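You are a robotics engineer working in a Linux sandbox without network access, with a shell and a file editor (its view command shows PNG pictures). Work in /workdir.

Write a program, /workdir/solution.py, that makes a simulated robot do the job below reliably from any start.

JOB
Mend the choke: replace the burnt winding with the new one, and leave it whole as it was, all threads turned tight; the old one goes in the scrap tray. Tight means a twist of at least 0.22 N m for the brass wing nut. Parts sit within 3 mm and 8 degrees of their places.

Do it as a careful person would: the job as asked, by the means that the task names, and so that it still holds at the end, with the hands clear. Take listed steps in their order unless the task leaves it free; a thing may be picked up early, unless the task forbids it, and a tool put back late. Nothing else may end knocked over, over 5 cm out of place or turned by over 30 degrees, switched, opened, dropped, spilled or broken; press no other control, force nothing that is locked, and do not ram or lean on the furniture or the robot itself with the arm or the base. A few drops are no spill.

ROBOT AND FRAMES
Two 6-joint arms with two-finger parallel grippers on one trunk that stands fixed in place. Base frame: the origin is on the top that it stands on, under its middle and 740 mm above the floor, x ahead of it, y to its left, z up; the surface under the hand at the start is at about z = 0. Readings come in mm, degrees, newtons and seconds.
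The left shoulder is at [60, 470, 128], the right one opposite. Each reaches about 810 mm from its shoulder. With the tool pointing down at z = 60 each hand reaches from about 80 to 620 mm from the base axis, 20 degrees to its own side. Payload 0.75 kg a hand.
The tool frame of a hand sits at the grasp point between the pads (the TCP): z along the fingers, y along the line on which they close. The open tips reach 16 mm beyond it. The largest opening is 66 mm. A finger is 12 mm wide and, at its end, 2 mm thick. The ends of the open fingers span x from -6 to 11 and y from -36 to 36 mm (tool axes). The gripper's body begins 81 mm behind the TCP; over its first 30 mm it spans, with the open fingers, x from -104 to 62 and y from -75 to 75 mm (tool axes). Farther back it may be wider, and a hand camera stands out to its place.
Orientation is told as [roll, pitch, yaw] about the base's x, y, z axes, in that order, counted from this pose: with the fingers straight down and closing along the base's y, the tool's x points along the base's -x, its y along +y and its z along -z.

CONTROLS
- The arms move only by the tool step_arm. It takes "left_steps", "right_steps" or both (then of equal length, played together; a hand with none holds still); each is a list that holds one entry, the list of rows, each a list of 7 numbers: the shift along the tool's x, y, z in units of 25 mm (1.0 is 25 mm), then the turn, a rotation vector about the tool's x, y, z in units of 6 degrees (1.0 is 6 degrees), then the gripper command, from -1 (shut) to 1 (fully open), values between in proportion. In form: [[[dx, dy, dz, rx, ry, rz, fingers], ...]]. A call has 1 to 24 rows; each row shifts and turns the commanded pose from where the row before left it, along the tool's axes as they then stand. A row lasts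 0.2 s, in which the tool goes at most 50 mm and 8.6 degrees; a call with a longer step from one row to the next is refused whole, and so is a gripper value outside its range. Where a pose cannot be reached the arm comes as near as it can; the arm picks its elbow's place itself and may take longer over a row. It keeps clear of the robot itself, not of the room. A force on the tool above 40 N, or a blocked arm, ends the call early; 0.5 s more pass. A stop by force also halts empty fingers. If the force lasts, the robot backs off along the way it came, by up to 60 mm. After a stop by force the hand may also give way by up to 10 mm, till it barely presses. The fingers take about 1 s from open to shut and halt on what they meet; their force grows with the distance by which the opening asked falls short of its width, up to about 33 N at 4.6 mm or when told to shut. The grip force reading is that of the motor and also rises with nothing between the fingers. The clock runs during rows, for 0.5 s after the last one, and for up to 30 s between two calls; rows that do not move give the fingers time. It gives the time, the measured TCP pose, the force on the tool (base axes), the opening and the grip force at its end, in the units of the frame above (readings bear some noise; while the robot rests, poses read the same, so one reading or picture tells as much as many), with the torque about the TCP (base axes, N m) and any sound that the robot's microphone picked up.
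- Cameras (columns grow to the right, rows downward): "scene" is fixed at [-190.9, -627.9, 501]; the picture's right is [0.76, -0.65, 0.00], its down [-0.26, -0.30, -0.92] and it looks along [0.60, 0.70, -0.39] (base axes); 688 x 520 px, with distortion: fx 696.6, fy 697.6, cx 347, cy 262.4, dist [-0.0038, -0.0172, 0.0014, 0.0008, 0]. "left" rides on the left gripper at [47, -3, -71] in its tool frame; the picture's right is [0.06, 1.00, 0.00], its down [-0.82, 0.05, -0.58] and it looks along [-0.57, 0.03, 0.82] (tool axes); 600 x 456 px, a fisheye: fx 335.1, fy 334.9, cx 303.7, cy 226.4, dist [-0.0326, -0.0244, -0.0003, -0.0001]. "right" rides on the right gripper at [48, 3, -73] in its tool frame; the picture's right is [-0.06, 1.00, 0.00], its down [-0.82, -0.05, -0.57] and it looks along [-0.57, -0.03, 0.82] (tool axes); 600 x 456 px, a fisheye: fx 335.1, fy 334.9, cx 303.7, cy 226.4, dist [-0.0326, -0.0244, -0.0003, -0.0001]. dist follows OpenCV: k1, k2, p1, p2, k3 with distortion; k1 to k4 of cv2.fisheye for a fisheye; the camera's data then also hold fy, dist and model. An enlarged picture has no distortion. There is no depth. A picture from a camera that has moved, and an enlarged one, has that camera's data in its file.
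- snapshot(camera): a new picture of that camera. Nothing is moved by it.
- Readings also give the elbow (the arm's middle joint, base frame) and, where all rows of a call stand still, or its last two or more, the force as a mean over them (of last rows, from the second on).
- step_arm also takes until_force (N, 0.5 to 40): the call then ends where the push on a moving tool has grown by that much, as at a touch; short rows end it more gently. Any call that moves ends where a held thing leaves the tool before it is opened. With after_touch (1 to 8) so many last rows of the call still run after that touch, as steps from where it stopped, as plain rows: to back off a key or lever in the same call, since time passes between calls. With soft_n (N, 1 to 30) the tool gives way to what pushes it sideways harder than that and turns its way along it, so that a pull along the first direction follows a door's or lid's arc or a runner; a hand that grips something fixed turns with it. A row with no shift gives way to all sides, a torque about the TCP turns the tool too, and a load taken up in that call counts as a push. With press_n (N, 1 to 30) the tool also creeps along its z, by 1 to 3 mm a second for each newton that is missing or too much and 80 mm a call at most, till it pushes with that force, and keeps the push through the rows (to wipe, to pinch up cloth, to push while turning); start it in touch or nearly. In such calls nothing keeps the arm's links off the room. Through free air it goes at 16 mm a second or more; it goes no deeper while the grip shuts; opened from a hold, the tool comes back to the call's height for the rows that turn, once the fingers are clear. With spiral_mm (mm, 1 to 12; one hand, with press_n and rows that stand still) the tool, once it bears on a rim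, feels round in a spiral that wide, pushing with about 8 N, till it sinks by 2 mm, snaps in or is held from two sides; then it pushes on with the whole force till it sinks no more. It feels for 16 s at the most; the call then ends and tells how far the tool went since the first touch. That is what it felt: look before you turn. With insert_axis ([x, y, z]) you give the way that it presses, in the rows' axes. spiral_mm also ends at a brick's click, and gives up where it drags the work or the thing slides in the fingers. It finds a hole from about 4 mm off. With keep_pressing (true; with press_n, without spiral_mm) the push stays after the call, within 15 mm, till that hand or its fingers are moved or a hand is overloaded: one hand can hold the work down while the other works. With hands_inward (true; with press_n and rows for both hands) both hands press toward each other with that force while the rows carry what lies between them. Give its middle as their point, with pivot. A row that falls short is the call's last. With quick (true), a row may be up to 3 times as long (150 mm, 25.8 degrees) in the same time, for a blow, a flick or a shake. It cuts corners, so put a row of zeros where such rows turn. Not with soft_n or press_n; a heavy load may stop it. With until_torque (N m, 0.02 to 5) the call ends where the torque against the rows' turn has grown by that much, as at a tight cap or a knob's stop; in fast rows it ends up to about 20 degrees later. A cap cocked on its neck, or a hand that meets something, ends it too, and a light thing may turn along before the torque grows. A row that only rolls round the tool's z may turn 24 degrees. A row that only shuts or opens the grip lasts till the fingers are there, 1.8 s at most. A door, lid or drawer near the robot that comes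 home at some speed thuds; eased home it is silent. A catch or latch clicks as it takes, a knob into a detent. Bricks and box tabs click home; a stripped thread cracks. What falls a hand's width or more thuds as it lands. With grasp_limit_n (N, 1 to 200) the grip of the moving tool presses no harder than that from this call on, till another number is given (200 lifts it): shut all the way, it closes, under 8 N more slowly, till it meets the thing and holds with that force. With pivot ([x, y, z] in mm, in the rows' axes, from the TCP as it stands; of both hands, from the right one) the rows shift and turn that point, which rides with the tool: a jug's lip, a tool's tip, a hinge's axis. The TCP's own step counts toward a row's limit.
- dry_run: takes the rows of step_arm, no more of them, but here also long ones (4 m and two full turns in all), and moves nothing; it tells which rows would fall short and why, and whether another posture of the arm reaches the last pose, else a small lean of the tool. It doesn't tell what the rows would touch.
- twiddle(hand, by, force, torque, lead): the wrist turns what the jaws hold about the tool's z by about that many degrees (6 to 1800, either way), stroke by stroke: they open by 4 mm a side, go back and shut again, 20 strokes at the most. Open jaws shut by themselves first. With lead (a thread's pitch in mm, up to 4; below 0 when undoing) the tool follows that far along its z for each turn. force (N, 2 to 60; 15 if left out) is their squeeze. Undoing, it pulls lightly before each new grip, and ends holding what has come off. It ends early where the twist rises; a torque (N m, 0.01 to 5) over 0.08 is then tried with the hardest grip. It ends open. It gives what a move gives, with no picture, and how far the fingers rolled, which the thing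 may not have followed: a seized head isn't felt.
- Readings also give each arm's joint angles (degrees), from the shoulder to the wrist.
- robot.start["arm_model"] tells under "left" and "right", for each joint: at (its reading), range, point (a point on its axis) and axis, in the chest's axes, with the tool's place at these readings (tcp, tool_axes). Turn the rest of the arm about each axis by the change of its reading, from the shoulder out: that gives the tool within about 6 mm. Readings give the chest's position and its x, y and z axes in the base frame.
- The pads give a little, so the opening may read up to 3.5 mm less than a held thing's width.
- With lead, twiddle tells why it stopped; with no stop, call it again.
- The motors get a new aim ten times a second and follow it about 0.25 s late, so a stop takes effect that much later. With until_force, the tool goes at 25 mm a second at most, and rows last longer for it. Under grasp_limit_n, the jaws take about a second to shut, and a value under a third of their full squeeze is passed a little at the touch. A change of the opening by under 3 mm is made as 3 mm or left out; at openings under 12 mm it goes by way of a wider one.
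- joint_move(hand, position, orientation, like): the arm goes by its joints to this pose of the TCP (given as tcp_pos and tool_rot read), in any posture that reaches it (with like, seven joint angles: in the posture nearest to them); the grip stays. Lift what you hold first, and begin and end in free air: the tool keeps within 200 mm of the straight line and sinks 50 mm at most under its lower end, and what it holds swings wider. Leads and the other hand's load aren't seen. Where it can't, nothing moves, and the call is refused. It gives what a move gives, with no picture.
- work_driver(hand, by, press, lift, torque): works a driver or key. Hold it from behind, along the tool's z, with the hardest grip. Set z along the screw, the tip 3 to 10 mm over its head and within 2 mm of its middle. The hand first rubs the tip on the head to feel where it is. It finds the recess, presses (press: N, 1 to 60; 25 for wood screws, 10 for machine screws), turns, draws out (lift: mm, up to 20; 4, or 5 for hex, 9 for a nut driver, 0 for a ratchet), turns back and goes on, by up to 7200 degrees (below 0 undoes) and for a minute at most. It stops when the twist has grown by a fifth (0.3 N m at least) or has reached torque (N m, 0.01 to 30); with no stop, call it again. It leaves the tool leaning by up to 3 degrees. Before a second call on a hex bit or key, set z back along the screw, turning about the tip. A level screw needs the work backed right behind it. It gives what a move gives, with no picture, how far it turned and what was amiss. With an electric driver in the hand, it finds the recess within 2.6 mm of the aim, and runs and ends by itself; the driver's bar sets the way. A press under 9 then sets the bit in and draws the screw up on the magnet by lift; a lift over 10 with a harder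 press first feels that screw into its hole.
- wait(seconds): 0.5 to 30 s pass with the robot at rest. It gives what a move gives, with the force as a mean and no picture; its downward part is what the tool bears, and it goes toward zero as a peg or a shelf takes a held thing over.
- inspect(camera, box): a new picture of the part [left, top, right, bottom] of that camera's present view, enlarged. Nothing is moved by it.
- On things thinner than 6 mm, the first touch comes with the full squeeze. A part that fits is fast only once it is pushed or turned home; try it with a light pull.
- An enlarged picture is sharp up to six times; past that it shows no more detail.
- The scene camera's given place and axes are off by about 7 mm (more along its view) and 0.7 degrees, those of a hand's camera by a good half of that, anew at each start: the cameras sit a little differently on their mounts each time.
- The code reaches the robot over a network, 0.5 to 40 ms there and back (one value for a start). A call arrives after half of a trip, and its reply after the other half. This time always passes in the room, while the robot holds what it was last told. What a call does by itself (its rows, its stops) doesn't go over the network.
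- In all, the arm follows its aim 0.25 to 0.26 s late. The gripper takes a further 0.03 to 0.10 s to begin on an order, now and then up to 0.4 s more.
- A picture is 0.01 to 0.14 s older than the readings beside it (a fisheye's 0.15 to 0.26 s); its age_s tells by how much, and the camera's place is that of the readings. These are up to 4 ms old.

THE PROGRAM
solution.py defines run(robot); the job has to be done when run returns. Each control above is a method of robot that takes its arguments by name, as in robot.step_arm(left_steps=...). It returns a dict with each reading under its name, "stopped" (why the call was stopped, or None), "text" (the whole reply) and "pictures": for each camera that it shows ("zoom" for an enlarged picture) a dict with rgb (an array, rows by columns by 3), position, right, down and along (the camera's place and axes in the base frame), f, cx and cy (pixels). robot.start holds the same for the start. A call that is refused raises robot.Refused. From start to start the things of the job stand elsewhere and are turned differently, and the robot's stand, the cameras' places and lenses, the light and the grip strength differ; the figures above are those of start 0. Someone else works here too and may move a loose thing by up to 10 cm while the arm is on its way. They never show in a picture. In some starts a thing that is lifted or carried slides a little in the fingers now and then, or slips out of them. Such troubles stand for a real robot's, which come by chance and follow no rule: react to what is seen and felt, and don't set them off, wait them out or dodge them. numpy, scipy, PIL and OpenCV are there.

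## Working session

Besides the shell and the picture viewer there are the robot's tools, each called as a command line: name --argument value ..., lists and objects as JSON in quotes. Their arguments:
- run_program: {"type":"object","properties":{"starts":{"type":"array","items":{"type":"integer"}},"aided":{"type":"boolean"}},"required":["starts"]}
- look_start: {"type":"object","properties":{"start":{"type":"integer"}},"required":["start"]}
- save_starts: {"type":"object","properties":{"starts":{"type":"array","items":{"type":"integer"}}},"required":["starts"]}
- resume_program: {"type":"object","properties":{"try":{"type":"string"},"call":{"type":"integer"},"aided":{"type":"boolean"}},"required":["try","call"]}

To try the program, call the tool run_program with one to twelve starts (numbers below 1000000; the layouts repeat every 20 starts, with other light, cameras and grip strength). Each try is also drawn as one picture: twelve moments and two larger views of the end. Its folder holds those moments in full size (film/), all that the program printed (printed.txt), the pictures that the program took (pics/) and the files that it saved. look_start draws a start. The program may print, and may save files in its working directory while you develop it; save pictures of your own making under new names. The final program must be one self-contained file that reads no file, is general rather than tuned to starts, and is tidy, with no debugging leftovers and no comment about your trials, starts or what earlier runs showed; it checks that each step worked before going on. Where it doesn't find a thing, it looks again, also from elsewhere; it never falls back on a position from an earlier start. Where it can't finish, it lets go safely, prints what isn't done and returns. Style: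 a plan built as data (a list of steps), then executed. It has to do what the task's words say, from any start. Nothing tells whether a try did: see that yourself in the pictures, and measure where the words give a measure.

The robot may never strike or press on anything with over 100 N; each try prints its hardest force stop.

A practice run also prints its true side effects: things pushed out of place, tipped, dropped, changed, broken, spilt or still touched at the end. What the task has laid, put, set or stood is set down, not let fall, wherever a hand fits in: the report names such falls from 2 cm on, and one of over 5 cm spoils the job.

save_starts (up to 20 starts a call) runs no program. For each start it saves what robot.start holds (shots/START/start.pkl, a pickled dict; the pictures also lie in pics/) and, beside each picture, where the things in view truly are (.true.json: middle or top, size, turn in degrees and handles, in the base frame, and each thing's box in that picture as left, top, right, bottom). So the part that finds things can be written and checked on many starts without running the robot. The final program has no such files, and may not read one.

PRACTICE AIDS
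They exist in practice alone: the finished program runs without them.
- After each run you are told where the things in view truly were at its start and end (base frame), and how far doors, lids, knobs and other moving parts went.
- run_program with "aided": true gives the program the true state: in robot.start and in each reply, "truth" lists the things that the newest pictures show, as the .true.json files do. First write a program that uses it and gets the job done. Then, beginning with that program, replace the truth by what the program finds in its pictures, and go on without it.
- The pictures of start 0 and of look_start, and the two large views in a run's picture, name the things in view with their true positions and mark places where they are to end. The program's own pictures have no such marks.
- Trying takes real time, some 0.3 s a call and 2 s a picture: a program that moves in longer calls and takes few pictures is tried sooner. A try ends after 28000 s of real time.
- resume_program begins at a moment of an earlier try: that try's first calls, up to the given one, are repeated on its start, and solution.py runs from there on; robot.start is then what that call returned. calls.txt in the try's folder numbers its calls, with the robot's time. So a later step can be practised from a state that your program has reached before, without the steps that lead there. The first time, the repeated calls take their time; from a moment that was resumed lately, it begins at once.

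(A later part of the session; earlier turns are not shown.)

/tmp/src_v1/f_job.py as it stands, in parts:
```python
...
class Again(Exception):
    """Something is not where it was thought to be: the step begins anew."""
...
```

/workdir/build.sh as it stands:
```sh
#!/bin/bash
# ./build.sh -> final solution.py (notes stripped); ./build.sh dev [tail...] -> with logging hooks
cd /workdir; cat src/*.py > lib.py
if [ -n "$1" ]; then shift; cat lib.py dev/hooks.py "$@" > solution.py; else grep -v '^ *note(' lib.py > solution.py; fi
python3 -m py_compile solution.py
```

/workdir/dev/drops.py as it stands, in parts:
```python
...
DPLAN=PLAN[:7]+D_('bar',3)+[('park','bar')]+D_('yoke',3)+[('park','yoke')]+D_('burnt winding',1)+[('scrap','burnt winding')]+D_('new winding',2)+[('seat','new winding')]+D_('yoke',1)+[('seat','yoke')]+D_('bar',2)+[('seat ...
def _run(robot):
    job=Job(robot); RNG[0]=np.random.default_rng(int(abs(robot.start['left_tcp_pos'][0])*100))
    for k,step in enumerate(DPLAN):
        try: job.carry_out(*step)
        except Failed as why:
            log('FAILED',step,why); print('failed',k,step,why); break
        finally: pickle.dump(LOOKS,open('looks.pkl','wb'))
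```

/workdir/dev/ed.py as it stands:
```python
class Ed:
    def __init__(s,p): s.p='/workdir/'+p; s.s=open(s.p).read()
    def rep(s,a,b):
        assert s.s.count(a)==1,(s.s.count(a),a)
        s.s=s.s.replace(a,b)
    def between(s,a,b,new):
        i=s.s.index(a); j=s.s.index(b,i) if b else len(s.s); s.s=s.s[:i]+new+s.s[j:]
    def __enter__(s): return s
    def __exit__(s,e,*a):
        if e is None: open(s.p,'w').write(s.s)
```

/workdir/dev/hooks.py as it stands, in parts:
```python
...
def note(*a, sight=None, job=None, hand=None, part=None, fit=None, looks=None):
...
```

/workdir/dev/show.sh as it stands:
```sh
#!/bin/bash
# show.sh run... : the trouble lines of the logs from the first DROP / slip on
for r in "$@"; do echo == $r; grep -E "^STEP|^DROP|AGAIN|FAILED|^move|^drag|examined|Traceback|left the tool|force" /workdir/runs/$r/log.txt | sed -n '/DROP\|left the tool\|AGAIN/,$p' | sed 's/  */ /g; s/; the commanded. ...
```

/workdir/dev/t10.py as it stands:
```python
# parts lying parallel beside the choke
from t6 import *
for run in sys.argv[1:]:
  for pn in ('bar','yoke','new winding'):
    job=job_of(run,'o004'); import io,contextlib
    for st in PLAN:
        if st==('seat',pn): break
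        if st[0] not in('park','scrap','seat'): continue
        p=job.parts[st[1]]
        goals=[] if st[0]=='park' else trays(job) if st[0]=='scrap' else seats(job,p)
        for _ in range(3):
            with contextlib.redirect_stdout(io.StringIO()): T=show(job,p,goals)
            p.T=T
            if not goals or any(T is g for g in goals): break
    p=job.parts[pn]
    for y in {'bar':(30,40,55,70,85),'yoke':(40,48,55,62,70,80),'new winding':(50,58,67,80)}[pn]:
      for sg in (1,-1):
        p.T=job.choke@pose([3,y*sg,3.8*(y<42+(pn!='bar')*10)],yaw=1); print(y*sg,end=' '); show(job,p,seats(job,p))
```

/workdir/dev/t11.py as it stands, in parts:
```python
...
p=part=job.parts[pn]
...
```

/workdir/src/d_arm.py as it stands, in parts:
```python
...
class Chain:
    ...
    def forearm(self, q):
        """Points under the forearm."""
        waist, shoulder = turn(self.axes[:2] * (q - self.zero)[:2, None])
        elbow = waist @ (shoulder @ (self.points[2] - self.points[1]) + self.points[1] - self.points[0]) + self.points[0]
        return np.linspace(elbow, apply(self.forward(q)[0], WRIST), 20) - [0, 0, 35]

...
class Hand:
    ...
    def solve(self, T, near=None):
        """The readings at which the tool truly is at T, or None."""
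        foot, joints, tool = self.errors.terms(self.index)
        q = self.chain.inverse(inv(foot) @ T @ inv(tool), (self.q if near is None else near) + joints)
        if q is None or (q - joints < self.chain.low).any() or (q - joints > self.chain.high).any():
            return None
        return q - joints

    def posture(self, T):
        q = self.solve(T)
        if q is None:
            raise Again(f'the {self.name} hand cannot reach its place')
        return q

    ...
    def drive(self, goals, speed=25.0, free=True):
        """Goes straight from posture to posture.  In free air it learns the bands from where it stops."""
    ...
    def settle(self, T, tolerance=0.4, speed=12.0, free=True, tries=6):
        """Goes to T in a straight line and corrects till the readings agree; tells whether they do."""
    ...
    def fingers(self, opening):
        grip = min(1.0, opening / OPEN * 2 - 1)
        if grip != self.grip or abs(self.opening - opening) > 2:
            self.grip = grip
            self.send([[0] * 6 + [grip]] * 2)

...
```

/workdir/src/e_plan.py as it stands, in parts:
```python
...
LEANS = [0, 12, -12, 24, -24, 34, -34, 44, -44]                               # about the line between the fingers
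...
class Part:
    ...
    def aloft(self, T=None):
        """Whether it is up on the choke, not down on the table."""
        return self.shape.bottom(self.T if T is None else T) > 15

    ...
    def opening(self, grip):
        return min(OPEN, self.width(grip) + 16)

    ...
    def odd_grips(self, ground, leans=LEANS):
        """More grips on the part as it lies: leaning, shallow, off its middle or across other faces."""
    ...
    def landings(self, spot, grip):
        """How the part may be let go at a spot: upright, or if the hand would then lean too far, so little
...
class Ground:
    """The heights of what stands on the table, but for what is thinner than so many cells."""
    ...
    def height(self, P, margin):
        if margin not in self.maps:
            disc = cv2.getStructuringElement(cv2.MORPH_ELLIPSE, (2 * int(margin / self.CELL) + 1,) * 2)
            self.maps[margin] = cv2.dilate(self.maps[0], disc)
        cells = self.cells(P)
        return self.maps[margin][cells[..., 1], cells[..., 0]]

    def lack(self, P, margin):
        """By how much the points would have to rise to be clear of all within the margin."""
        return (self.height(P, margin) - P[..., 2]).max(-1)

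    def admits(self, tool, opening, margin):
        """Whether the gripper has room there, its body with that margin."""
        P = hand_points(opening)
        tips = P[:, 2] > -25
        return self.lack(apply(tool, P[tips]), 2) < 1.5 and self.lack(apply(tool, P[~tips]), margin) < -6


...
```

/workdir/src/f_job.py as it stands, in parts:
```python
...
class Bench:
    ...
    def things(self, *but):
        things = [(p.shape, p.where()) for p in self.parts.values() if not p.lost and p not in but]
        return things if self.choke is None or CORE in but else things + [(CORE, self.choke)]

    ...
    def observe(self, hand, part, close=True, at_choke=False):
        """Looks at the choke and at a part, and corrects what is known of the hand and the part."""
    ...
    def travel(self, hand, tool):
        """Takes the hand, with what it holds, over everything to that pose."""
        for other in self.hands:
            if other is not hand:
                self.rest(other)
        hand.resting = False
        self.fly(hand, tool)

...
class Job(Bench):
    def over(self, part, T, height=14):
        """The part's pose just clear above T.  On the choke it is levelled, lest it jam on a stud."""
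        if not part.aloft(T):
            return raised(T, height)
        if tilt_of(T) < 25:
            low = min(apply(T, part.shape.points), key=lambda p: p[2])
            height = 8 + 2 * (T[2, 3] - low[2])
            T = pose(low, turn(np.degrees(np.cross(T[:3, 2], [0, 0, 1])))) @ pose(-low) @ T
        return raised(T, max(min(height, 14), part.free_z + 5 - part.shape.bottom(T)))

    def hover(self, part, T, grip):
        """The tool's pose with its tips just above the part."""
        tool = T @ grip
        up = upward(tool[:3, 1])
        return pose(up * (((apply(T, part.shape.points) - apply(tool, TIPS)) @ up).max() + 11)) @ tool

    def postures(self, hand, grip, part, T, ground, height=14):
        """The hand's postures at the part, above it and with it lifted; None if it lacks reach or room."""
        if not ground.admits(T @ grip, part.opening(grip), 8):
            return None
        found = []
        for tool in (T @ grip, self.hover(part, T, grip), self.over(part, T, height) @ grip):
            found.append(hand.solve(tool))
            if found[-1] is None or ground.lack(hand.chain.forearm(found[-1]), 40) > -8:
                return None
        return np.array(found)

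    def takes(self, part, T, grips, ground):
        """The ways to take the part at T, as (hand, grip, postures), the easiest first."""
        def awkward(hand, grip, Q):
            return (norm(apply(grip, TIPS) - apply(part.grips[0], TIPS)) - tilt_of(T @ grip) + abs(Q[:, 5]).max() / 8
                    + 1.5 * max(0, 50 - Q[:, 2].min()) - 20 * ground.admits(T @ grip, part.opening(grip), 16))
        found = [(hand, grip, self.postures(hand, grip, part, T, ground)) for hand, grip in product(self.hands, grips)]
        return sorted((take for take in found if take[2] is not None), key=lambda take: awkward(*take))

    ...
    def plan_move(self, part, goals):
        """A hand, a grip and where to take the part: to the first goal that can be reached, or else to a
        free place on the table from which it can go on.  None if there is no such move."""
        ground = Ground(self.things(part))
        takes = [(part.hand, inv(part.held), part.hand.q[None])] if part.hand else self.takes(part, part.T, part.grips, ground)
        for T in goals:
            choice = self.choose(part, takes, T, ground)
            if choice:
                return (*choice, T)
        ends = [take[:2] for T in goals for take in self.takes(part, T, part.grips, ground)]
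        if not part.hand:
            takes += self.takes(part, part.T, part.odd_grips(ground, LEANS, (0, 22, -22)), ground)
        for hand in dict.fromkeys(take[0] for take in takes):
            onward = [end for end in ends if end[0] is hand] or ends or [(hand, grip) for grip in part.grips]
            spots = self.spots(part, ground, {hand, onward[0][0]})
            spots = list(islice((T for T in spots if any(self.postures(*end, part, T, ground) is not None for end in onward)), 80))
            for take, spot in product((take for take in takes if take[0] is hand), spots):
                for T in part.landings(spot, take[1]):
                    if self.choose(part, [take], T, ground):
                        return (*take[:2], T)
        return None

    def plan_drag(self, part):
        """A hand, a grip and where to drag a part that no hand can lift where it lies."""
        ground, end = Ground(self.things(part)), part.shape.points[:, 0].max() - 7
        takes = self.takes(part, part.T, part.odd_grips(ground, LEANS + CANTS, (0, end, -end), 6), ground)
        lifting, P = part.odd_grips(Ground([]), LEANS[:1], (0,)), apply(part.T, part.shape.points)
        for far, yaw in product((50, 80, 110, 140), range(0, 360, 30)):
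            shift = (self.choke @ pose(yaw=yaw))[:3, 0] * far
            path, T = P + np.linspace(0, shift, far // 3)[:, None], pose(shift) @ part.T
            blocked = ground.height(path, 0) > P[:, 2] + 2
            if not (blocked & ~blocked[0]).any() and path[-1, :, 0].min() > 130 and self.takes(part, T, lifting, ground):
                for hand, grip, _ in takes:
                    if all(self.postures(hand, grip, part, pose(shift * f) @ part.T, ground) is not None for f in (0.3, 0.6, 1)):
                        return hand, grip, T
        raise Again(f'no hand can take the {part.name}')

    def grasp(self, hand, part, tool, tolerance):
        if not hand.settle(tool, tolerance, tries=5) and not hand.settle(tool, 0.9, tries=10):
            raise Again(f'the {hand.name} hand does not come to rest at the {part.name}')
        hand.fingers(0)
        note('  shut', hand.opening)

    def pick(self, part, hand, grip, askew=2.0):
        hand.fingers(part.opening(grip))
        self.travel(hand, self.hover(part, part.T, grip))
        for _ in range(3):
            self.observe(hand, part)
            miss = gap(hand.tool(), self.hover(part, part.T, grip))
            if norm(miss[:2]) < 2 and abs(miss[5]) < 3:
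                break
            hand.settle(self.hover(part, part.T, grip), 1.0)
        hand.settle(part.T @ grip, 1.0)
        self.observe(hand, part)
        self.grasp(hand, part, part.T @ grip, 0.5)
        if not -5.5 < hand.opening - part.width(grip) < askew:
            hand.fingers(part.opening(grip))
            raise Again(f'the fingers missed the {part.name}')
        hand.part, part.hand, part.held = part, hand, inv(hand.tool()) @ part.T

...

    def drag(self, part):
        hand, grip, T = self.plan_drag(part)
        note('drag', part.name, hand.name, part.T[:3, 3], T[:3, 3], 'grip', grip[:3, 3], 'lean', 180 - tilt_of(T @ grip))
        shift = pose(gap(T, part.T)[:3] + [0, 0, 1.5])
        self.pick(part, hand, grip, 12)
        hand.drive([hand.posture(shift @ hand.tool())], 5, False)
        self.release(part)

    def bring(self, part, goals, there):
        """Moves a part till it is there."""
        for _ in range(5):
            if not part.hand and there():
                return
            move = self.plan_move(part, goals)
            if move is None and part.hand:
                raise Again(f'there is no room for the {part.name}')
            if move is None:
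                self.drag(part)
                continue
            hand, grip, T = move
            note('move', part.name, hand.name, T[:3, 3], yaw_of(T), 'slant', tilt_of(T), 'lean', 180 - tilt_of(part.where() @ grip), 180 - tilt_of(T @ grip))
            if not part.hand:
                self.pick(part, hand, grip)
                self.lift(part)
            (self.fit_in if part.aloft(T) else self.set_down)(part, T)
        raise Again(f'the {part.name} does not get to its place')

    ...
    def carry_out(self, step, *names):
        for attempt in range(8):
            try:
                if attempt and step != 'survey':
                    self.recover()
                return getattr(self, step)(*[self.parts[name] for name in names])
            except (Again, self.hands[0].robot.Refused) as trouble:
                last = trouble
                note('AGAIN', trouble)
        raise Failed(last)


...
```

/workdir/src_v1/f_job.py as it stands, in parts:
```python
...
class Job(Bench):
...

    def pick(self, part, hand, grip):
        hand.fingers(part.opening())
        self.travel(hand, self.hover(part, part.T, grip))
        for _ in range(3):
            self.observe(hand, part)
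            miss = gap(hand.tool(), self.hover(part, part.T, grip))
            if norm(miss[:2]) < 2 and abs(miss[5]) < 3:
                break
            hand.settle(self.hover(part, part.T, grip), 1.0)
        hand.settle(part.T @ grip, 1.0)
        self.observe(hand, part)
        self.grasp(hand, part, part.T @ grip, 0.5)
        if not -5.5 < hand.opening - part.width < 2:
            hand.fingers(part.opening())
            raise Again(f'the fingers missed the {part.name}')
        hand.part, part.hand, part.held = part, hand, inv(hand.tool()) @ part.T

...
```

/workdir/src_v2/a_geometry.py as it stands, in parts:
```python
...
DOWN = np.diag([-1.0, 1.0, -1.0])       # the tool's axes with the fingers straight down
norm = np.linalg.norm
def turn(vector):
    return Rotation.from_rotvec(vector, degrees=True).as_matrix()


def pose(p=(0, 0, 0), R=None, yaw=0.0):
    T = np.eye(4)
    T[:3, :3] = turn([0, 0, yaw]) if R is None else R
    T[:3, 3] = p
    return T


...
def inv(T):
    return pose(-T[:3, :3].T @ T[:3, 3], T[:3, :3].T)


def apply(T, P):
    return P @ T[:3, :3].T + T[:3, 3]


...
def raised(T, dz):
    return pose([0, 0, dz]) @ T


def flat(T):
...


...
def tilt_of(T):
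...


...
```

```bash
cd /workdir; python3 - <<'E'
import sys; sys.path.insert(0,'dev')
from ed import Ed
with Ed('src/f_job.py') as e:
    e.between("    def over(", "    def hover(", '''    def over(self, part, T, height=14):
        """The part's pose just clear above T.  On the choke it is levelled, lest it jam on a stud."""
        if not part.aloft(T):
            return raised(T, height)
        low, least = min(apply(T, part.shape.points), key=lambda p: p[2]), 8
        if tilt_of(T) < 25:
            least += 2 * (T[2, 3] - low[2])
            T = pose(low, turn(np.degrees(np.cross(T[:3, 2], [0, 0, 1])))) @ pose(-low) @ T
        return raised(T, max(least, part.free_z + 5 - low[2]))

''')
    e.between("    def postures(", "    def takes(", '''    def reach(self, hand, tools, ground):
        """The hand's postures at these poses; None if it lacks reach or its forearm room."""
        found = []
        for tool in tools:
            found.append(hand.solve(tool))
            if found[-1] is None or ground.lack(hand.chain.forearm(found[-1]), 40) > -8:
                return None
        return np.array(found)

    def postures(self, hand, grip, part, T, ground, height=14):
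        """The hand's postures at the part, above it and with it lifted; None if it lacks reach or room."""
        if not ground.admits(T @ grip, part.opening(grip), 8):
            return None
        return self.reach(hand, (T @ grip, self.hover(part, T, grip), self.over(part, T, height) @ grip), ground)

''')
    e.rep("part.odd_grips(ground, LEANS, (0, 22, -22))", "part.odd_grips(ground)")
    e.between("    def plan_drag(", "    def grasp(", '''    def plan_drag(self, part):
        """A hand, where it touches a part that no hand can lift where it lies, and the shift to a better place."""
        ground, P = Ground(self.things(part)), apply(part.T, part.shape.points)
        touches = [tool for tool in part.touches() if ground.admits(tool, 0, 8)]
        grips = part.odd_grips(Ground([]), [0])[::3]
        for far, yaw in product((50, 80, 110, 140), range(0, 360, 30)):
            shift = (self.choke @ pose(yaw=yaw))[:3, 0] * far
            path = P + np.linspace(0, shift, far // 3)[:, None]
            blocked = ground.height(path, 0) > P[:, 2] + 2
            if (blocked & ~blocked[0]).any() or path[-1, :, 0].min() < 130:
                continue
            if self.takes(part, pose(shift) @ part.T, grips, ground):
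                for tool, hand in product(touches, self.hands):
                    tools = [pose(shift * f) @ tool for f in (0, 0.4, 0.8, 1.2)]
                    if all(ground.admits(T, 0, 8) for T in tools) and self.reach(hand, tools + [raised(tool, 25)], ground) is not None:
                        return hand, tool, shift
        raise Again(f'no hand can take the {part.name}')

''')
    e.rep("def pick(self, part, hand, grip, askew=2.0):", "def pick(self, part, hand, grip):")
    e.rep("< askew:", "< 2:")
    e.between("    def drag(", "    def bring(", '''    def drag(self, part):
        """Draws a part along the table with the finger tips pressed on its top."""
        hand, tool, shift = self.plan_drag(part)
        note('drag', part.name, hand.name, part.T[:3, 3], shift, 'lean', 180 - tilt_of(tool))
        touch = inv(part.T) @ tool
        hand.fingers(0)
        self.travel(hand, raised(tool, 15))
        self.observe(hand, part)
        tool = part.T @ touch
        hand.settle(raised(tool, 6), 1.0)
        hand.drive([hand.posture(tool)], 5, False)
        try:
            hand.load = -0.5 - part.kg
            hand.drive([hand.posture(pose(1.2 * shift) @ tool)], 5, False)
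        finally:
            hand.load, part.T, part.lost = 0.0, pose(shift) @ part.T, True
            hand.drive([hand.posture(raised(hand.tool(), 25))], 8, False)
        raise Again(f'the {part.name} has been dragged')

''')
    e.rep('''            if move is None:
                self.drag(part)
                continue
''', '''            if move is None:
                self.drag(part)
''')
    e.rep("for attempt in range(8):", "for attempt in range(12):")
E
./build.sh; cat dev/t6.py; cat dev/t11.py
```

```text
from plan import *
import time
def show(job,part,goals):
    t=time.time()
    try:
        m=job.plan_move(part,goals)
        if m is None: print('DRAG',end=' ')
        h,g,T=m or job.plan_drag(part)
        print('%-14s'%part.name,h.name,'from',part.T[:3,3].round(),'to',T[:3,3].round(),'yaw %.0f slant %.0f lean %.0f -> %.0f'%(yaw_of(T),tilt_of(T),180-tilt_of(part.T@g),180-tilt_of(T@g)),'%.1fs'%(time.time()-t)); return T
    except Again as e: print(part.name,part.T[:3,3].round(),e,'%.1fs'%(time.time()-t))
def seats(job,p):
    seat=raised(job.choke@p.seat,(THREAD_Z-NUT_Z)*(p.shape is NUT))
    return [seat@pose(yaw=y) for y in ((0,180,90,-90) if p.shape in (NUT,BUSH) else (0,180))]
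def trays(job): return [flat(job.parts['tray'].T)@pose([0,0,4],yaw=y) for y in (0,180,90,-90)]
def whole(job):
    for st in PLAN:
        if st[0] not in('park','scrap','seat'): continue
        p=job.parts[st[1]]
        goals=[] if st[0]=='park' else trays(job) if st[0]=='scrap' else seats(job,p)
        for _ in range(3):
            T=show(job,p,goals)
            if T is None: return
            p.T=T
            if not goals or any(T is g for g in goals): break
if __name__=='__main__':
    for run in sys.argv[1:]:
        print('==',run); whole(job_of(run,'o004'))
from t6 import *
job=job_of('020_start47','o004'); import io,contextlib
pn=sys.argv[1]
for st in PLAN:
    if st==('seat',pn): break
    if st[0] not in('park','scrap','seat'): continue
    p=job.parts[st[1]]
    goals=[] if st[0]=='park' else trays(job) if st[0]=='scrap' else seats(job,p)
    for _ in range(3):
        T=show(job,p,goals); p.T=T
        if not goals or any(T is g for g in goals): break
p=part=job.parts[pn]
for y in map(float,sys.argv[2:]):
    p.T=job.choke@pose([3,y,3.8*(abs(y)<42)],yaw=1)
    ground, end = Ground(job.things(part)), part.shape.points[:, 0].max() - 7
    G=part.odd_grips(ground, LEANS + CANTS, (0, end, -end),6)
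    print(y,len(G),'admits',sum(ground.admits(p.T@g,p.opening(g),8) for g in G),'takes',[(h.name,g[:3,3].round()) for h,g,_ in job.takes(p,p.T,G,ground)])
    show(job,p,seats(job,p))
```

```bash
cd /workdir; sed -i 's/part.odd_grips(Ground(\[\]), \[0\])\[::3\]/part.odd_grips(Ground([]), [0])/' src/f_job.py; ./build.sh; python3 - <<'E'
import sys; sys.path.insert(0,'dev')
from ed import Ed
with Ed('dev/t6.py') as e:
    e.rep("""        if m is None: print('DRAG',end=' ')
        h,g,T=m or job.plan_drag(part)
""","""        if m is None:
            print('DRAG',end=' '); h,tool,shift=job.plan_drag(part); m=h,inv(part.T)@tool,pose(shift)@part.T
        h,g,T=m
""")
E
cd dev; timeout 550 python3 t10.py 020_start47 020_start52 2>&1 | cut -c1-130
```

```text
30 DRAG bar [406.  70.   4.] no hand can take the bar 0.3s
-30 DRAG bar [347.  73.   4.] no hand can take the bar 0.4s
40 DRAG bar [416.  69.   4.] no hand can take the bar 0.5s
-40 DRAG bar            left from [337.  74.   4.] to [295. 101.   4.] yaw -92 slant 0 lean 24 -> 24 0.1s
55 DRAG bar            left from [431.  68.   0.] to [492. 160.   0.] yaw -92 slant 0 lean 12 -> 12 0.4s
-55 DRAG bar            left from [322.  75.   0.] to [280. 102.   0.] yaw -92 slant 0 lean 12 -> 12 0.1s
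70 DRAG bar            left from [446.  68.   0.] to [491.  90.   0.] yaw -92 slant 0 lean 0 -> 0 0.3s
-70 DRAG bar            left from [307.  76.   0.] to [265. 103.   0.] yaw -92 slant 0 lean 0 -> 0 0.1s
85 DRAG bar            left from [461.  67.   0.] to [506.  89.   0.] yaw -92 slant 0 lean 0 -> 0 0.2s
-85 DRAG bar            left from [292.  77.   0.] to [269. 121.   0.] yaw -92 slant 0 lean 0 -> 0 0.1s
40 DRAG yoke [416.  69.   4.] no hand can take the yoke 0.9s
-40 DRAG yoke           left from [337.  74.   4.] to [295. 101.   4.] yaw -92 slant 0 lean 12 -> 12 0.2s
48 DRAG yoke           left from [424.  69.   4.] to [469.  91.   4.] yaw -92 slant 0 lean 12 -> 12 0.3s
-48 DRAG yoke           left from [329.  74.   4.] to [287. 102.   4.] yaw -92 slant 0 lean 12 -> 12 0.2s
55 DRAG yoke           left from [431.  68.   0.] to [481.  66.   0.] yaw -92 slant 0 lean 0 -> 0 0.3s
-55 DRAG yoke           left from [322.  75.   0.] to [280. 102.   0.] yaw -92 slant 0 lean 0 -> 0 0.2s
62 DRAG yoke           left from [438.  68.   0.] to [461.  23.   0.] yaw -92 slant 0 lean 12 -> 12 0.2s
-62 DRAG yoke           left from [315.  75.   0.] to [292. 120.   0.] yaw -92 slant 0 lean 0 -> 0 0.2s
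70 DRAG yoke           left from [446.  68.   0.] to [469.  23.   0.] yaw -92 slant 0 lean 12 -> 12 0.2s
-70 DRAG yoke           left from [307.  76.   0.] to [284. 120.   0.] yaw -92 slant 0 lean 0 -> 0 0.2s
80 DRAG yoke           left from [456.  67.   0.] to [506.  64.   0.] yaw -92 slant 0 lean 12 -> 12 0.3s
-80 DRAG yoke           left from [297.  76.   0.] to [274. 121.   0.] yaw -92 slant 0 lean 0 -> 0 0.2s
50 new winding    left from [426.  69.   4.] to [265. 105.   0.] yaw -92 slant 0 lean 0 -> 0 0.5s
-50 new winding    left from [327.  75.   4.] to [265. 105.   0.] yaw -92 slant 0 lean 12 -> 12 0.5s
58 new winding    left from [434.  68.   0.] to [265. 105.   0.] yaw -92 slant 0 lean 0 -> 0 0.5s
-58 new winding    left from [319.  75.   0.] to [265. 105.   0.] yaw -92 slant 0 lean 0 -> 0 0.5s
67 new winding    left from [443.  68.   0.] to [265. 105.   0.] yaw -92 slant 0 lean 0 -> 0 0.5s
-67 new winding    left from [310.  76.   0.] to [265. 105.   0.] yaw -92 slant 0 lean 0 -> 0 0.6s
80 new winding    left from [456.  67.   0.] to [377.  75.  26.] yaw -93 slant 0 lean 0 -> 0 0.1s
-80 new winding    left from [297.  76.   0.] to [265. 105.   0.] yaw -92 slant 0 lean 0 -> 0 0.5s
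30 DRAG bar [382. -44.   4.] no hand can take the bar 0.3s
-30 DRAG bar [322. -42.   4.] no hand can take the bar 0.4s
40 DRAG bar [392. -44.   4.] no hand can take the bar 0.6s
-40 DRAG bar            left from [312. -42.   4.] to [270. -16.   4.] yaw -91 slant 0 lean 24 -> 24 0.2s
55 DRAG bar            right from [407. -45.   0.] to [450. -71.   0.] yaw -91 slant 0 lean 12 -> 12 0.1s
-55 DRAG bar            left from [297. -41.   0.] to [255. -15.   0.] yaw -91 slant 0 lean 12 -> 12 0.1s
70 DRAG bar            right from [422. -45.   0.] to [465. -71.   0.] yaw -91 slant 0 lean 0 -> 0 0.1s
-70 DRAG bar            left from [282. -41.   0.] to [240. -15.   0.] yaw -91 slant 0 lean 0 -> 0 0.2s
85 DRAG bar            right from [437. -46.   0.] to [461. -90.   0.] yaw -91 slant 0 lean 0 -> 0 0.1s
-85 DRAG bar            left from [267. -41.   0.] to [244.   3.   0.] yaw -91 slant 0 lean 0 -> 0 0.2s
40 DRAG yoke           right from [392. -44.   4.] to [435. -70.   4.] yaw -91 slant 0 lean 12 -> 12 0.2s
-40 DRAG yoke           left from [312. -42.   4.] to [270. -16.   4.] yaw -91 slant 0 lean 12 -> 12 0.2s
48 DRAG yoke           right from [400. -44.   4.] to [443. -71.   4.] yaw -91 slant 0 lean 12 -> 12 0.2s
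-48 DRAG yoke           left from [304. -42.   4.] to [262. -15.   4.] yaw -91 slant 0 lean 12 -> 12 0.2s
55 DRAG yoke           right from [407. -45.   0.] to [450. -71.   0.] yaw -91 slant 0 lean 0 -> 0 0.2s
-55 DRAG yoke           left from [297. -41.   0.] to [255. -15.   0.] yaw -91 slant 0 lean 0 -> 0 0.2s
62 DRAG yoke           right from [414. -45.   0.] to [438. -89.   0.] yaw -91 slant 0 lean 0 -> 0 0.2s
-62 DRAG yoke           left from [290. -41.   0.] to [267.   3.   0.] yaw -91 slant 0 lean 0 -> 0 0.2s
70 DRAG yoke           right from [422. -45.   0.] to [446. -89.   0.] yaw -91 slant 0 lean 0 -> 0 0.2s
-70 DRAG yoke           left from [282. -41.   0.] to [259.   3.   0.] yaw -91 slant 0 lean 0 -> 0 0.3s
80 DRAG yoke           right from [432. -45.   0.] to [456. -89.   0.] yaw -91 slant 0 lean 0 -> 0 0.2s
-80 DRAG yoke           left from [272. -41.   0.] to [249.   3.   0.] yaw -91 slant 0 lean 0 -> 0 0.3s
50 new winding    right from [402. -45.   4.] to [235. -45.   0.] yaw -91 slant 0 lean 0 -> 0 0.5s
-50 new winding    left from [302. -42.   4.] to [205.   0.   0.] yaw -91 slant 0 lean 12 -> 12 0.6s
58 new winding    right from [410. -45.   0.] to [235. -45.   0.] yaw -91 slant 0 lean 0 -> 0 0.5s
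-58 new winding    right from [294. -41.   0.] to [235. -45.   0.] yaw -91 slant 0 lean 0 -> 0 0.6s
67 new winding    right from [419. -45.   0.] to [235. -45.   0.] yaw -91 slant 0 lean 0 -> 0 0.5s
-67 new winding    right from [285. -41.   0.] to [235. -45.   0.] yaw -91 slant 0 lean 0 -> 0 0.6s
80 new winding    right from [432. -45.   0.] to [352. -40.  26.] yaw -92 slant 0 lean 0 -> 0 0.0s
-80 new winding    right from [272. -41.   0.] to [235. -45.   0.] yaw -91 slant 0 lean 0 -> 0 0.5s
```

```bash
cd /workdir; python3 - <<'E'
import sys; sys.path.insert(0,'dev')
from ed import Ed
with Ed('src/e_plan.py') as e:
    e.between("    def touches(", "    def landings(", '''    def touches(self):
        """Poses of the tool with its shut finger tips on top of the part as it lies, the likeliest to serve first."""
        frame = flat(pose(apply(self.T, self.shape.middle), self.T[:3, :3]))
        P, found = apply(inv(frame) @ self.T, self.shape.points), []
        for along, lean, across in product((0, 0.9, -0.9), LEANS, (0, 0.6, -0.6)):
            point = P.max(0) * [along, across, 0]
            point[2] = P[np.argsort(norm((P - point)[:, :2], axis=1))[:15], 2].max()
            found += [frame @ pose(point, turn([0, 0, yaw]) @ DOWN @ turn([0, lean, 0])) @ pose([-3, 0, -16])
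                      for yaw in (90, -90, 0, 180)]
        return found

''')
E
./build.sh; cd dev; timeout 550 python3 t10.py 020_start47 020_start52 2>&1 | cut -c1-130 | grep -E "^-?(30|40|48) "
```

```text
30 DRAG bar            left from [406.  70.   4.] to [473.  26.   4.] yaw -92 slant 0 lean 44 -> 44 0.2s
-30 DRAG bar            left from [347.  73.   4.] to [280. 117.   4.] yaw -92 slant 0 lean 24 -> 24 0.1s
40 DRAG bar            right from [416.  69.   4.] to [458.  42.   4.] yaw -92 slant 0 lean 24 -> 24 0.2s
-40 DRAG bar            left from [337.  74.   4.] to [295. 101.   4.] yaw -92 slant 0 lean 24 -> 24 0.1s
40 DRAG yoke           left from [416.  69.   4.] to [461.  92.   4.] yaw -92 slant 0 lean 12 -> 12 0.5s
-40 DRAG yoke           left from [337.  74.   4.] to [295. 101.   4.] yaw -92 slant 0 lean 12 -> 12 0.2s
48 DRAG yoke           left from [424.  69.   4.] to [474.  66.   4.] yaw -92 slant 0 lean 0 -> 0 0.4s
-48 DRAG yoke           left from [329.  74.   4.] to [287. 102.   4.] yaw -92 slant 0 lean 0 -> 0 0.2s
30 DRAG bar            right from [382. -44.   4.] to [450. -86.   4.] yaw -91 slant 0 lean 34 -> 34 0.2s
-30 DRAG bar            left from [322. -42.   4.] to [254.  -0.   4.] yaw -91 slant 0 lean 24 -> 24 0.2s
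40 DRAG bar            right from [392. -44.   4.] to [435. -70.   4.] yaw -91 slant 0 lean 24 -> 24 0.2s
-40 DRAG bar            left from [312. -42.   4.] to [270. -16.   4.] yaw -91 slant 0 lean 24 -> 24 0.2s
40 DRAG yoke           right from [392. -44.   4.] to [435. -70.   4.] yaw -91 slant 0 lean 12 -> 12 0.2s
-40 DRAG yoke           left from [312. -42.   4.] to [270. -16.   4.] yaw -91 slant 0 lean 12 -> 12 0.2s
48 DRAG yoke           right from [400. -44.   4.] to [443. -71.   4.] yaw -91 slant 0 lean 0 -> 0 0.2s
-48 DRAG yoke           left from [304. -42.   4.] to [262. -15.   4.] yaw -91 slant 0 lean 0 -> 0 0.3s
```

```bash
cd /workdir; python3 - <<'E'
import sys; sys.path.insert(0,'dev')
from ed import Ed
with Ed('dev/drops.py') as e:
    e.rep("""    for k,step in enumerate(DPLAN):
""","""    bad=set()
    for k,step in enumerate(DPLAN):
        if step[-1] in bad:
            if step[0]=='seat': break
            continue
""")
    e.rep("print('failed',k,step,why); break","print('failed',k,step,why); bad.add(step[-1])\n            if step[0]!='dropper' or job.parts[step[1]].lost or job.parts[step[1]].aloft(): break")
E
./build.sh dev dev/drops.py
```

```text
(no output)
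```

run_program --starts '[72,74,63,65]' --aided true

```text
start 72: the program ran to its end; ended at 3538 s after 2002 calls; force stops 0; side effects: ch bar was dropped, not set down; picture: runs/023_start72/film.png
truly, at the start (base frame, mm): winding middle [370.0, 22.0, 49.0], turned -90.0 degrees; winding middle [418.0, 120.0, 23.0], turned 171.0 degrees; winding middle [370.0, -82.0, 49.0], turned -90.0 degrees; laminated iron yoke middle [370.0, -30.0, 85.0], turned -90.0 degrees; clamp bar middle [370.0, -30.0, 101.0], turned -90.0 degrees; white insulating bush middle [370.0, 56.0, 109.0], turned -90.0 degrees; white insulating bush middle [370.0, -116.0, 109.0], turned -90.0 degrees; brass wing nut middle [370.0, 56.0, 124.0], turned -90.0 degrees; brass wing nut middle [370.0, -116.0, 124.0], turned -90.0 degrees; burnt winding middle [370.0, -30.0, 49.0], turned -90.0 degrees; scrap tray top [430.0, -300.0, 4.0], turned -90.0 degrees; scrap tray middle [430.0, -300.0, 16.0], turned -90.0 degrees; choke core middle [370.0, -30.0, 64.0], turned -90.0 degrees
truly, at the end (base frame, mm): 
failed 29 ('seat', 'left nut') no hand can take the left nut

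start 74: the program ran to its end; ended at 2647 s after 1627 calls; force stops 0; side effects: none; picture: runs/023_start74/film.png
truly, at the start (base frame, mm): winding middle [320.0, 72.0, 49.0], turned -90.0 degrees; winding middle [457.0, 173.0, 23.0], turned -73.0 degrees; winding middle [320.0, -32.0, 49.0], turned -90.0 degrees; laminated iron yoke middle [320.0, 20.0, 85.0], turned -90.0 degrees; clamp bar middle [320.0, 20.0, 101.0], turned -90.0 degrees; white insulating bush middle [320.0, 106.0, 109.0], turned -90.0 degrees; white insulating bush middle [320.0, -66.0, 109.0], turned -90.0 degrees; brass wing nut middle [320.0, 106.0, 124.0], turned -90.0 degrees; brass wing nut middle [320.0, -66.0, 124.0], turned -90.0 degrees; burnt winding middle [320.0, 20.0, 49.0], turned -90.0 degrees; scrap tray top [380.0, -250.0, 4.0], turned -90.0 degrees; choke core middle [320.0, 20.0, 64.0], turned -90.0 degrees; scrap tray middle [380.0, -250.0, 16.0], turned -90.0 degrees
truly, at the end (base frame, mm): winding middle [319.0, 72.0, 49.0], turned -90.0 degrees; winding middle [320.0, 20.0, 49.0], turned -90.0 degrees; winding middle [319.0, -32.0, 49.0], turned -90.0 degrees; laminated iron yoke middle [319.0, 20.0, 85.0], turned -90.0 degrees; clamp bar middle [319.0, 20.0, 101.0], turned 90.0 degrees; white insulating bush middle [319.0, 105.0, 110.0], turned -88.0 degrees; white insulating bush middle [319.0, -66.0, 110.0], turned -111.0 degrees; brass wing nut middle [319.0, 106.0, 130.0], turned 90.0 degrees; brass wing nut middle [256.0, -149.0, 10.0], turned -93.0 degrees; burnt winding middle [381.0, -249.0, 27.0], turned 90.0 degrees; scrap tray top [380.0, -250.0, 4.0], turned -90.0 degrees; scrap tray middle [380.0, -250.0, 16.0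], turned -90.0 degrees; choke core middle [319.0, 20.0, 64.0], turned -90.0 degrees

start 63: the program ran to its end; ended at 1182 s after 735 calls; force stops 0; side effects: none; picture: runs/023_start63/film.png
truly, at the start (base frame, mm): winding middle [370.0, 122.0, 49.0], turned -90.0 degrees; winding middle [472.0, 129.0, 23.0], turned 161.0 degrees; winding middle [370.0, 18.0, 49.0], turned -90.0 degrees; laminated iron yoke middle [370.0, 70.0, 85.0], turned -90.0 degrees; clamp bar middle [370.0, 70.0, 101.0], turned -90.0 degrees; white insulating bush middle [370.0, 156.0, 109.0], turned -90.0 degrees; white insulating bush middle [370.0, -16.0, 109.0], turned -90.0 degrees; brass wing nut middle [370.0, 156.0, 124.0], turned -90.0 degrees; brass wing nut middle [370.0, -16.0, 124.0], turned -90.0 degrees; burnt winding middle [370.0, 70.0, 49.0], turned -90.0 degrees; scrap tray top [430.0, -200.0, 4.0], turned -90.0 degrees; choke core middle [370.0, 70.0, 64.0], turned -90.0 degrees; scrap tray middle [430.0, -200.0, 16.0], turned -90.0 degrees
truly, at the end (base frame, mm): 
failed 9 ('dropper', 'bar') no hand can take the bar
failed 11 ('dropper', 'yoke') no hand can take the yoke

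start 65: the program ran to its end; ended at 2058 s after 1093 calls; force stops 4, the hardest at 40 N; side effects: none; picture: runs/023_start65/film.png
truly, at the start (base frame, mm): winding middle [270.0, 72.0, 49.0], turned -90.0 degrees; winding middle [412.0, 149.0, 23.0], turned -174.0 degrees; winding middle [270.0, -32.0, 49.0], turned -90.0 degrees; laminated iron yoke middle [270.0, 20.0, 85.0], turned -90.0 degrees; clamp bar middle [270.0, 20.0, 101.0], turned -90.0 degrees; white insulating bush middle [270.0, 106.0, 109.0], turned -90.0 degrees; white insulating bush middle [270.0, -66.0, 109.0], turned -90.0 degrees; brass wing nut middle [270.0, 106.0, 124.0], turned -90.0 degrees; brass wing nut middle [270.0, -66.0, 124.0], turned -90.0 degrees; burnt winding middle [270.0, 20.0, 49.0], turned -90.0 degrees; scrap tray top [330.0, -250.0, 4.0], turned -90.0 degrees; choke core middle [270.0, 20.0, 64.0], turned -90.0 degrees; scrap tray middle [330.0, -250.0, 16.0], turned -90.0 degrees
truly, at the end (base frame, mm): winding middle [270.0, 71.0, 49.0], turned -90.0 degrees; winding middle [412.0, 149.0, 23.0], turned -174.0 degrees; winding middle [270.0, -33.0, 49.0], turned -90.0 degrees; laminated iron yoke middle [183.0, 301.0, 11.0], turned 89.0 degrees; clamp bar middle [212.0, 18.0, 5.0], turned 92.0 degrees; white insulating bush middle [188.0, 178.0, 5.0], turned -90.0 degrees; white insulating bush middle [213.0, -205.0, 5.0], turned -90.0 degrees; brass wing nut middle [246.0, 212.0, 10.0], turned -115.0 degrees; brass wing nut middle [195.0, -134.0, 10.0], turned -94.0 degrees; burnt winding middle [217.0, 23.0, 32.0], turned -91.0 degrees; scrap tray top [330.0, -251.0, 4.0], turned -90.0 degrees; choke core middle [270.0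, 19.0, 64.0], turned -90.0 degrees; scrap tray middle [330.0, -251.0, 16.0], turned -90.0 degrees
failed 15 ('dropper', 'burnt winding') the burnt winding is not to be seen
```

```bash
cd /workdir; dev/show.sh 023_start63 023_start65 | uniq | cut -c1-140
```

```text
== 023_start63
DROP bar [ 1. -8. 138.]
 examined bar 0.92 0.92 o052.jpg err [0.4 0.6 0.4] ttilt 180 at [278.7 63.8 9.9] yaw 92.7 tilt 179.2
STEP dropper bar call 325 t 520.1
drag bar left [278.6 63.85 0.86] [-25.49 43.02 0. ] lean 0.00
AGAIN the bar has been dragged
 examined bar 0.90 0.90 o054.jpg err [-0.1 1.3 0.8] ttilt 180 at [252.8 108.9 1.3] yaw 92.7 tilt 0.6
move bar left [358.27 64.49 96. ] -89.35 slant 0.00 lean 0.65 0.00
DROP bar [ -1. 65. 140.]
 examined bar 0.80 0.80 o058.jpg err [-1.5 0.4 -0.2] ttilt 180 at [391.6 66.9 4.3] yaw -89.2 tilt 1.0
STEP dropper bar call 394 t 660.3
AGAIN no hand can take the bar
FAILED ('dropper', 'bar') no hand can take the bar
STEP dropper yoke call 416 t 685.6
move yoke left [358.27 64.49 74. ] -89.35 slant 0.00 lean 0.00 0.00
 !! 428 step_arm stopped in row 6 (left hand): the held thing left the tool
AGAIN the left hand was stopped
 examined yoke 0.80 0.80 o062.jpg err [0.3 0.4 0.4] ttilt 90 at [415.7 61.2 12.4] yaw -86.5 tilt 89.7
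AGAIN no hand can take the yoke
FAILED ('dropper', 'yoke') no hand can take the yoke
STEP dropper burnt winding call 468 t 761.6
move burnt winding left [358.27 64.49 26. ] -89.35 slant 0.00 lean 0.00 0.00
DROP burnt winding [ 1. -6. 86.]
 examined burnt winding 0.77 0.77 o066.jpg err [0.3 0.8 0.3] ttilt 180 at [246.9 85.3 0.3] yaw -93.7 tilt 0.4
STEP scrap burnt winding call 507 t 824.0
move burnt winding left [205. 0. 0.] -93.73 slant 0.00 lean 0.40 0.00
move burnt winding right [ 423.18 -206.89 4. ] -89.63 slant 0.00 lean 0.43 0.00
STEP dropper new winding call 560 t 900.1
move new winding left [358.27 64.49 26. ] -89.35 slant 0.00 lean 0.35 0.00
DROP new winding [-1. -5. 87.]
 examined new winding 0.80 0.80 o083.jpg err [-94.1 -48.2 -25.6] ttilt 0 at [265.1 65.6 0.4] yaw 94.9 tilt 0.1
STEP dropper new winding call 605 t 971.5
move new winding left [358.27 64.49 26. ] -89.35 slant 0.00 lean 0.10 0.00
DROP new winding [ 1. 6. 88.]
 examined new winding 0.65 0.63 o087.jpg err [47.2 47.5 -9.4] ttilt 0 at [423.4 63.9 26.6] yaw -85.2 tilt 55.6
STEP seat new winding call 642 t 1042.2
move new winding left [235. 105. 14.18] -85.15 slant 36.22 lean 4.27 19.23
AGAIN the new winding has been turned over
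 examined new winding 0.78 0.71 o093.jpg err [-109.9 -6.3 -25.7] ttilt 0 at [248.8 106.5 0.3] yaw -85.8 tilt 2.2
move new winding left [358.27 64.49 26. ] -89.35 slant 0.00 lean 2.23 0.00
== 023_start65
DROP bar [ 1. 16. 141.]
 examined bar 0.87 0.87 o052.jpg err [ 0.1 -1.4 3.3] ttilt 90 at [357.6 39. 13.5] yaw -95.8 tilt 92.6
STEP dropper bar call 318 t 504.8
drag bar left [348.7 39.91 16.8 ] [ 23.79 -43.98 0. ] lean 0.00
AGAIN the bar has been dragged
 examined bar 0.87 0.87 o054.jpg err [0.7 2.1 1.8] ttilt 90 at [377. -7.4 11.4] yaw 84.5 tilt 85.7
drag bar right [376.99 -7.39 11.85] [ -1.39 -49.98 0. ] lean 0.00
AGAIN the bar has been dragged
 examined bar 0.91 0.91 o056.jpg err [ 0.1 -1.8 1.8] ttilt 90 at [372. -60.2 11.8] yaw 84.3 tilt 89.9
move bar right [ 490. -240. 8.68] 84.21 slant 55.77 lean 0.08 34.23
 !! 395 step_arm stopped in row 12 (right hand): the held thing left the tool
AGAIN the right hand was stopped
 examined bar 0.94 0.94 o060.jpg err [-0.2 1.5 -0.8] ttilt 90 at [ 421. -120.3 9. ] yaw 84.2 tilt 87.9
move bar right [ 490. -240. 10.28] 84.84 slant 55.77 lean 2.07 34.23
AGAIN the bar has been turned over
 examined bar 0.87 0.87 o066.jpg err [-1. 1.8 1.6] ttilt 0 at [ 490. -236.3 2.2] yaw 84.0 tilt 6.4
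move bar right [284.87 31.75 96. ] -91.59 slant 0.00 lean 6.45 0.00
DROP bar [ -1. -8. 137.]
 examined bar 0.84 0.83 o071.jpg err [-0.5 -0.8 -0.3] ttilt 6 at [225.6 36.7 2.2] yaw -96.8 tilt 1.5
STEP dropper bar call 507 t 870.2
drag bar left [225.59 36.66 2.23] [-23.79 43.98 0. ] lean 0.00
AGAIN the bar has been dragged
 examined bar 0.88 0.88 o073.jpg err [-0.8 -0.3 -2. ] ttilt 12 at [224.2 38. 0.5] yaw -96.9 tilt 1.1
drag bar left [224.21 38.03 0.61] [-42.59 26.19 0. ] lean 0.00
AGAIN the bar has been dragged
 examined bar 0.91 0.91 o075.jpg err [ 0.9 -1.8 0.1] ttilt 0 at [225. 38.7 0.6] yaw -96.7 tilt 1.9
drag bar left [225.02 38.69 1.04] [-42.59 26.19 0. ] lean 0.00
AGAIN the bar has been dragged
 examined bar 0.83 0.83 o077.jpg err [ 0.4 -1.1 0.8] ttilt 0 at [223.6 40.4 1.3] yaw -96.7 tilt 2.0
drag bar left [223.61 40.43 1.31] [-23.79 43.98 0. ] lean 0.00
AGAIN the bar has been dragged
 examined bar 0.92 0.92 o079.jpg err [-0.2 -0.3 1.1] ttilt 0 at [198.3 87. 1.6] yaw -96.4 tilt 1.7
move bar left [340. 285. 0.] -96.44 slant 0.00 lean 1.33 1.00
move bar left [284.87 31.75 96. ] -91.59 slant 0.00 lean 0.32 0.00
DROP bar [ 0. -5. 136.]
 examined bar 0.88 0.88 o089.jpg err [-0. -1.5 0.5] ttilt 0 at [228.8 30.9 1. ] yaw -89.9 tilt 0.9
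STEP park bar call 692 t 1219.4
STEP dropper yoke call 692 t 1219.4
move yoke right [284.87 31.75 74. ] -91.59 slant 0.00 lean 0.00 0.00
DROP yoke [-0. 29. 95.]
 examined yoke 0.76 0.74 o094.jpg err [ 0.2 -0.4 1.3] ttilt 0 at [408.9 20.9 1.3] yaw -94.3 tilt 0.6
STEP dropper yoke call 734 t 1293.8
move yoke left [284.87 31.75 74. ] -91.59 slant 0.00 lean 0.62 0.00
DROP yoke [ 2. 62. 95.]
 examined yoke 0.84 0.84 o098.jpg err [ 0.7 -0.5 0. ] ttilt 0 at [344.7 32.5 0. ] yaw -91.3 tilt 0.6
STEP dropper yoke call 773 t 1358.4
drag yoke left [344.65 32.49 0.01] [ 23.79 -43.98 0. ] lean 0.00
AGAIN the yoke has been dragged
 examined yoke 0.85 0.85 o100.jpg err [0.3 0.9 1.4] ttilt 0 at [372. -15.9 1.4] yaw 89.1 tilt 1.1
move yoke right [284.87 31.75 74. ] -91.59 slant 0.00 lean 1.06 0.00
 !! 822 step_arm stopped in row 3 (right hand): the force on the tool passed its limit at 40 N (the readings are from after the stop)
AGAIN the right hand was stopped
 !! 823 step_arm stopped in row 4 (right hand): the force on the tool passed its limit at 40 N (the readings are from after the stop)
AGAIN the right hand was stopped
 !! 824 step_arm stopped in row 3 (right hand): the force on the tool passed its limit at 40 N (the readings are from after the stop)
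AGAIN the right hand was stopped
 !! 825 step_arm stopped in row 4 (right hand): the force on the tool passed its limit at 40 N (the readings are from after the stop)
AGAIN the right hand was stopped
move yoke right [284.87 31.75 74. ] -91.59 slant 0.00 lean 1.73 0.29
DROP yoke [ -1. -11. 93.]
 examined yoke 0.83 0.83 o104.jpg err [ 0.7 -0.4 0.9] ttilt 30 at [275.9 31.5 79.3] yaw -92.6 tilt 29.4
STEP park yoke call 853 t 1535.0
move yoke left [205. 315. 0.] -92.59 slant 0.00 lean 29.36 0.00
STEP dropper burnt winding call 883 t 1578.0
move burnt winding right [284.87 31.75 26. ] -91.59 slant 0.00 lean 0.00 0.00
DROP burnt winding [ -3. -64. 85.]
 examined burnt winding 0.24 0.24 o114.jpg err [-222. -16.8 -4.1] ttilt 0 at [-2. 24.2 8.1] yaw 92.2 tilt 30.9
AGAIN the left hand was stopped
 examined burnt winding 0.20 0.20 o115.jpg err [-216.1 -21.3 -2.5] ttilt 0 at [ 7.1 18.2 8.3] yaw 95.7 tilt 23.1
 examined burnt winding 0.14 0.16 o116.jpg err [-212.8 -16.2 5.5] ttilt 0 at [ 4.3 29.6 20. ] yaw -165.9 tilt 40.1
 examined burnt winding 0.43 0.44 o117.jpg err [-221.8 -17.9 -1.9] ttilt 0 at [27.8 25.5 15.7] yaw -46.5 tilt 51.3
FAILED ('dropper', 'burnt winding') the burnt winding is not to be seen
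```

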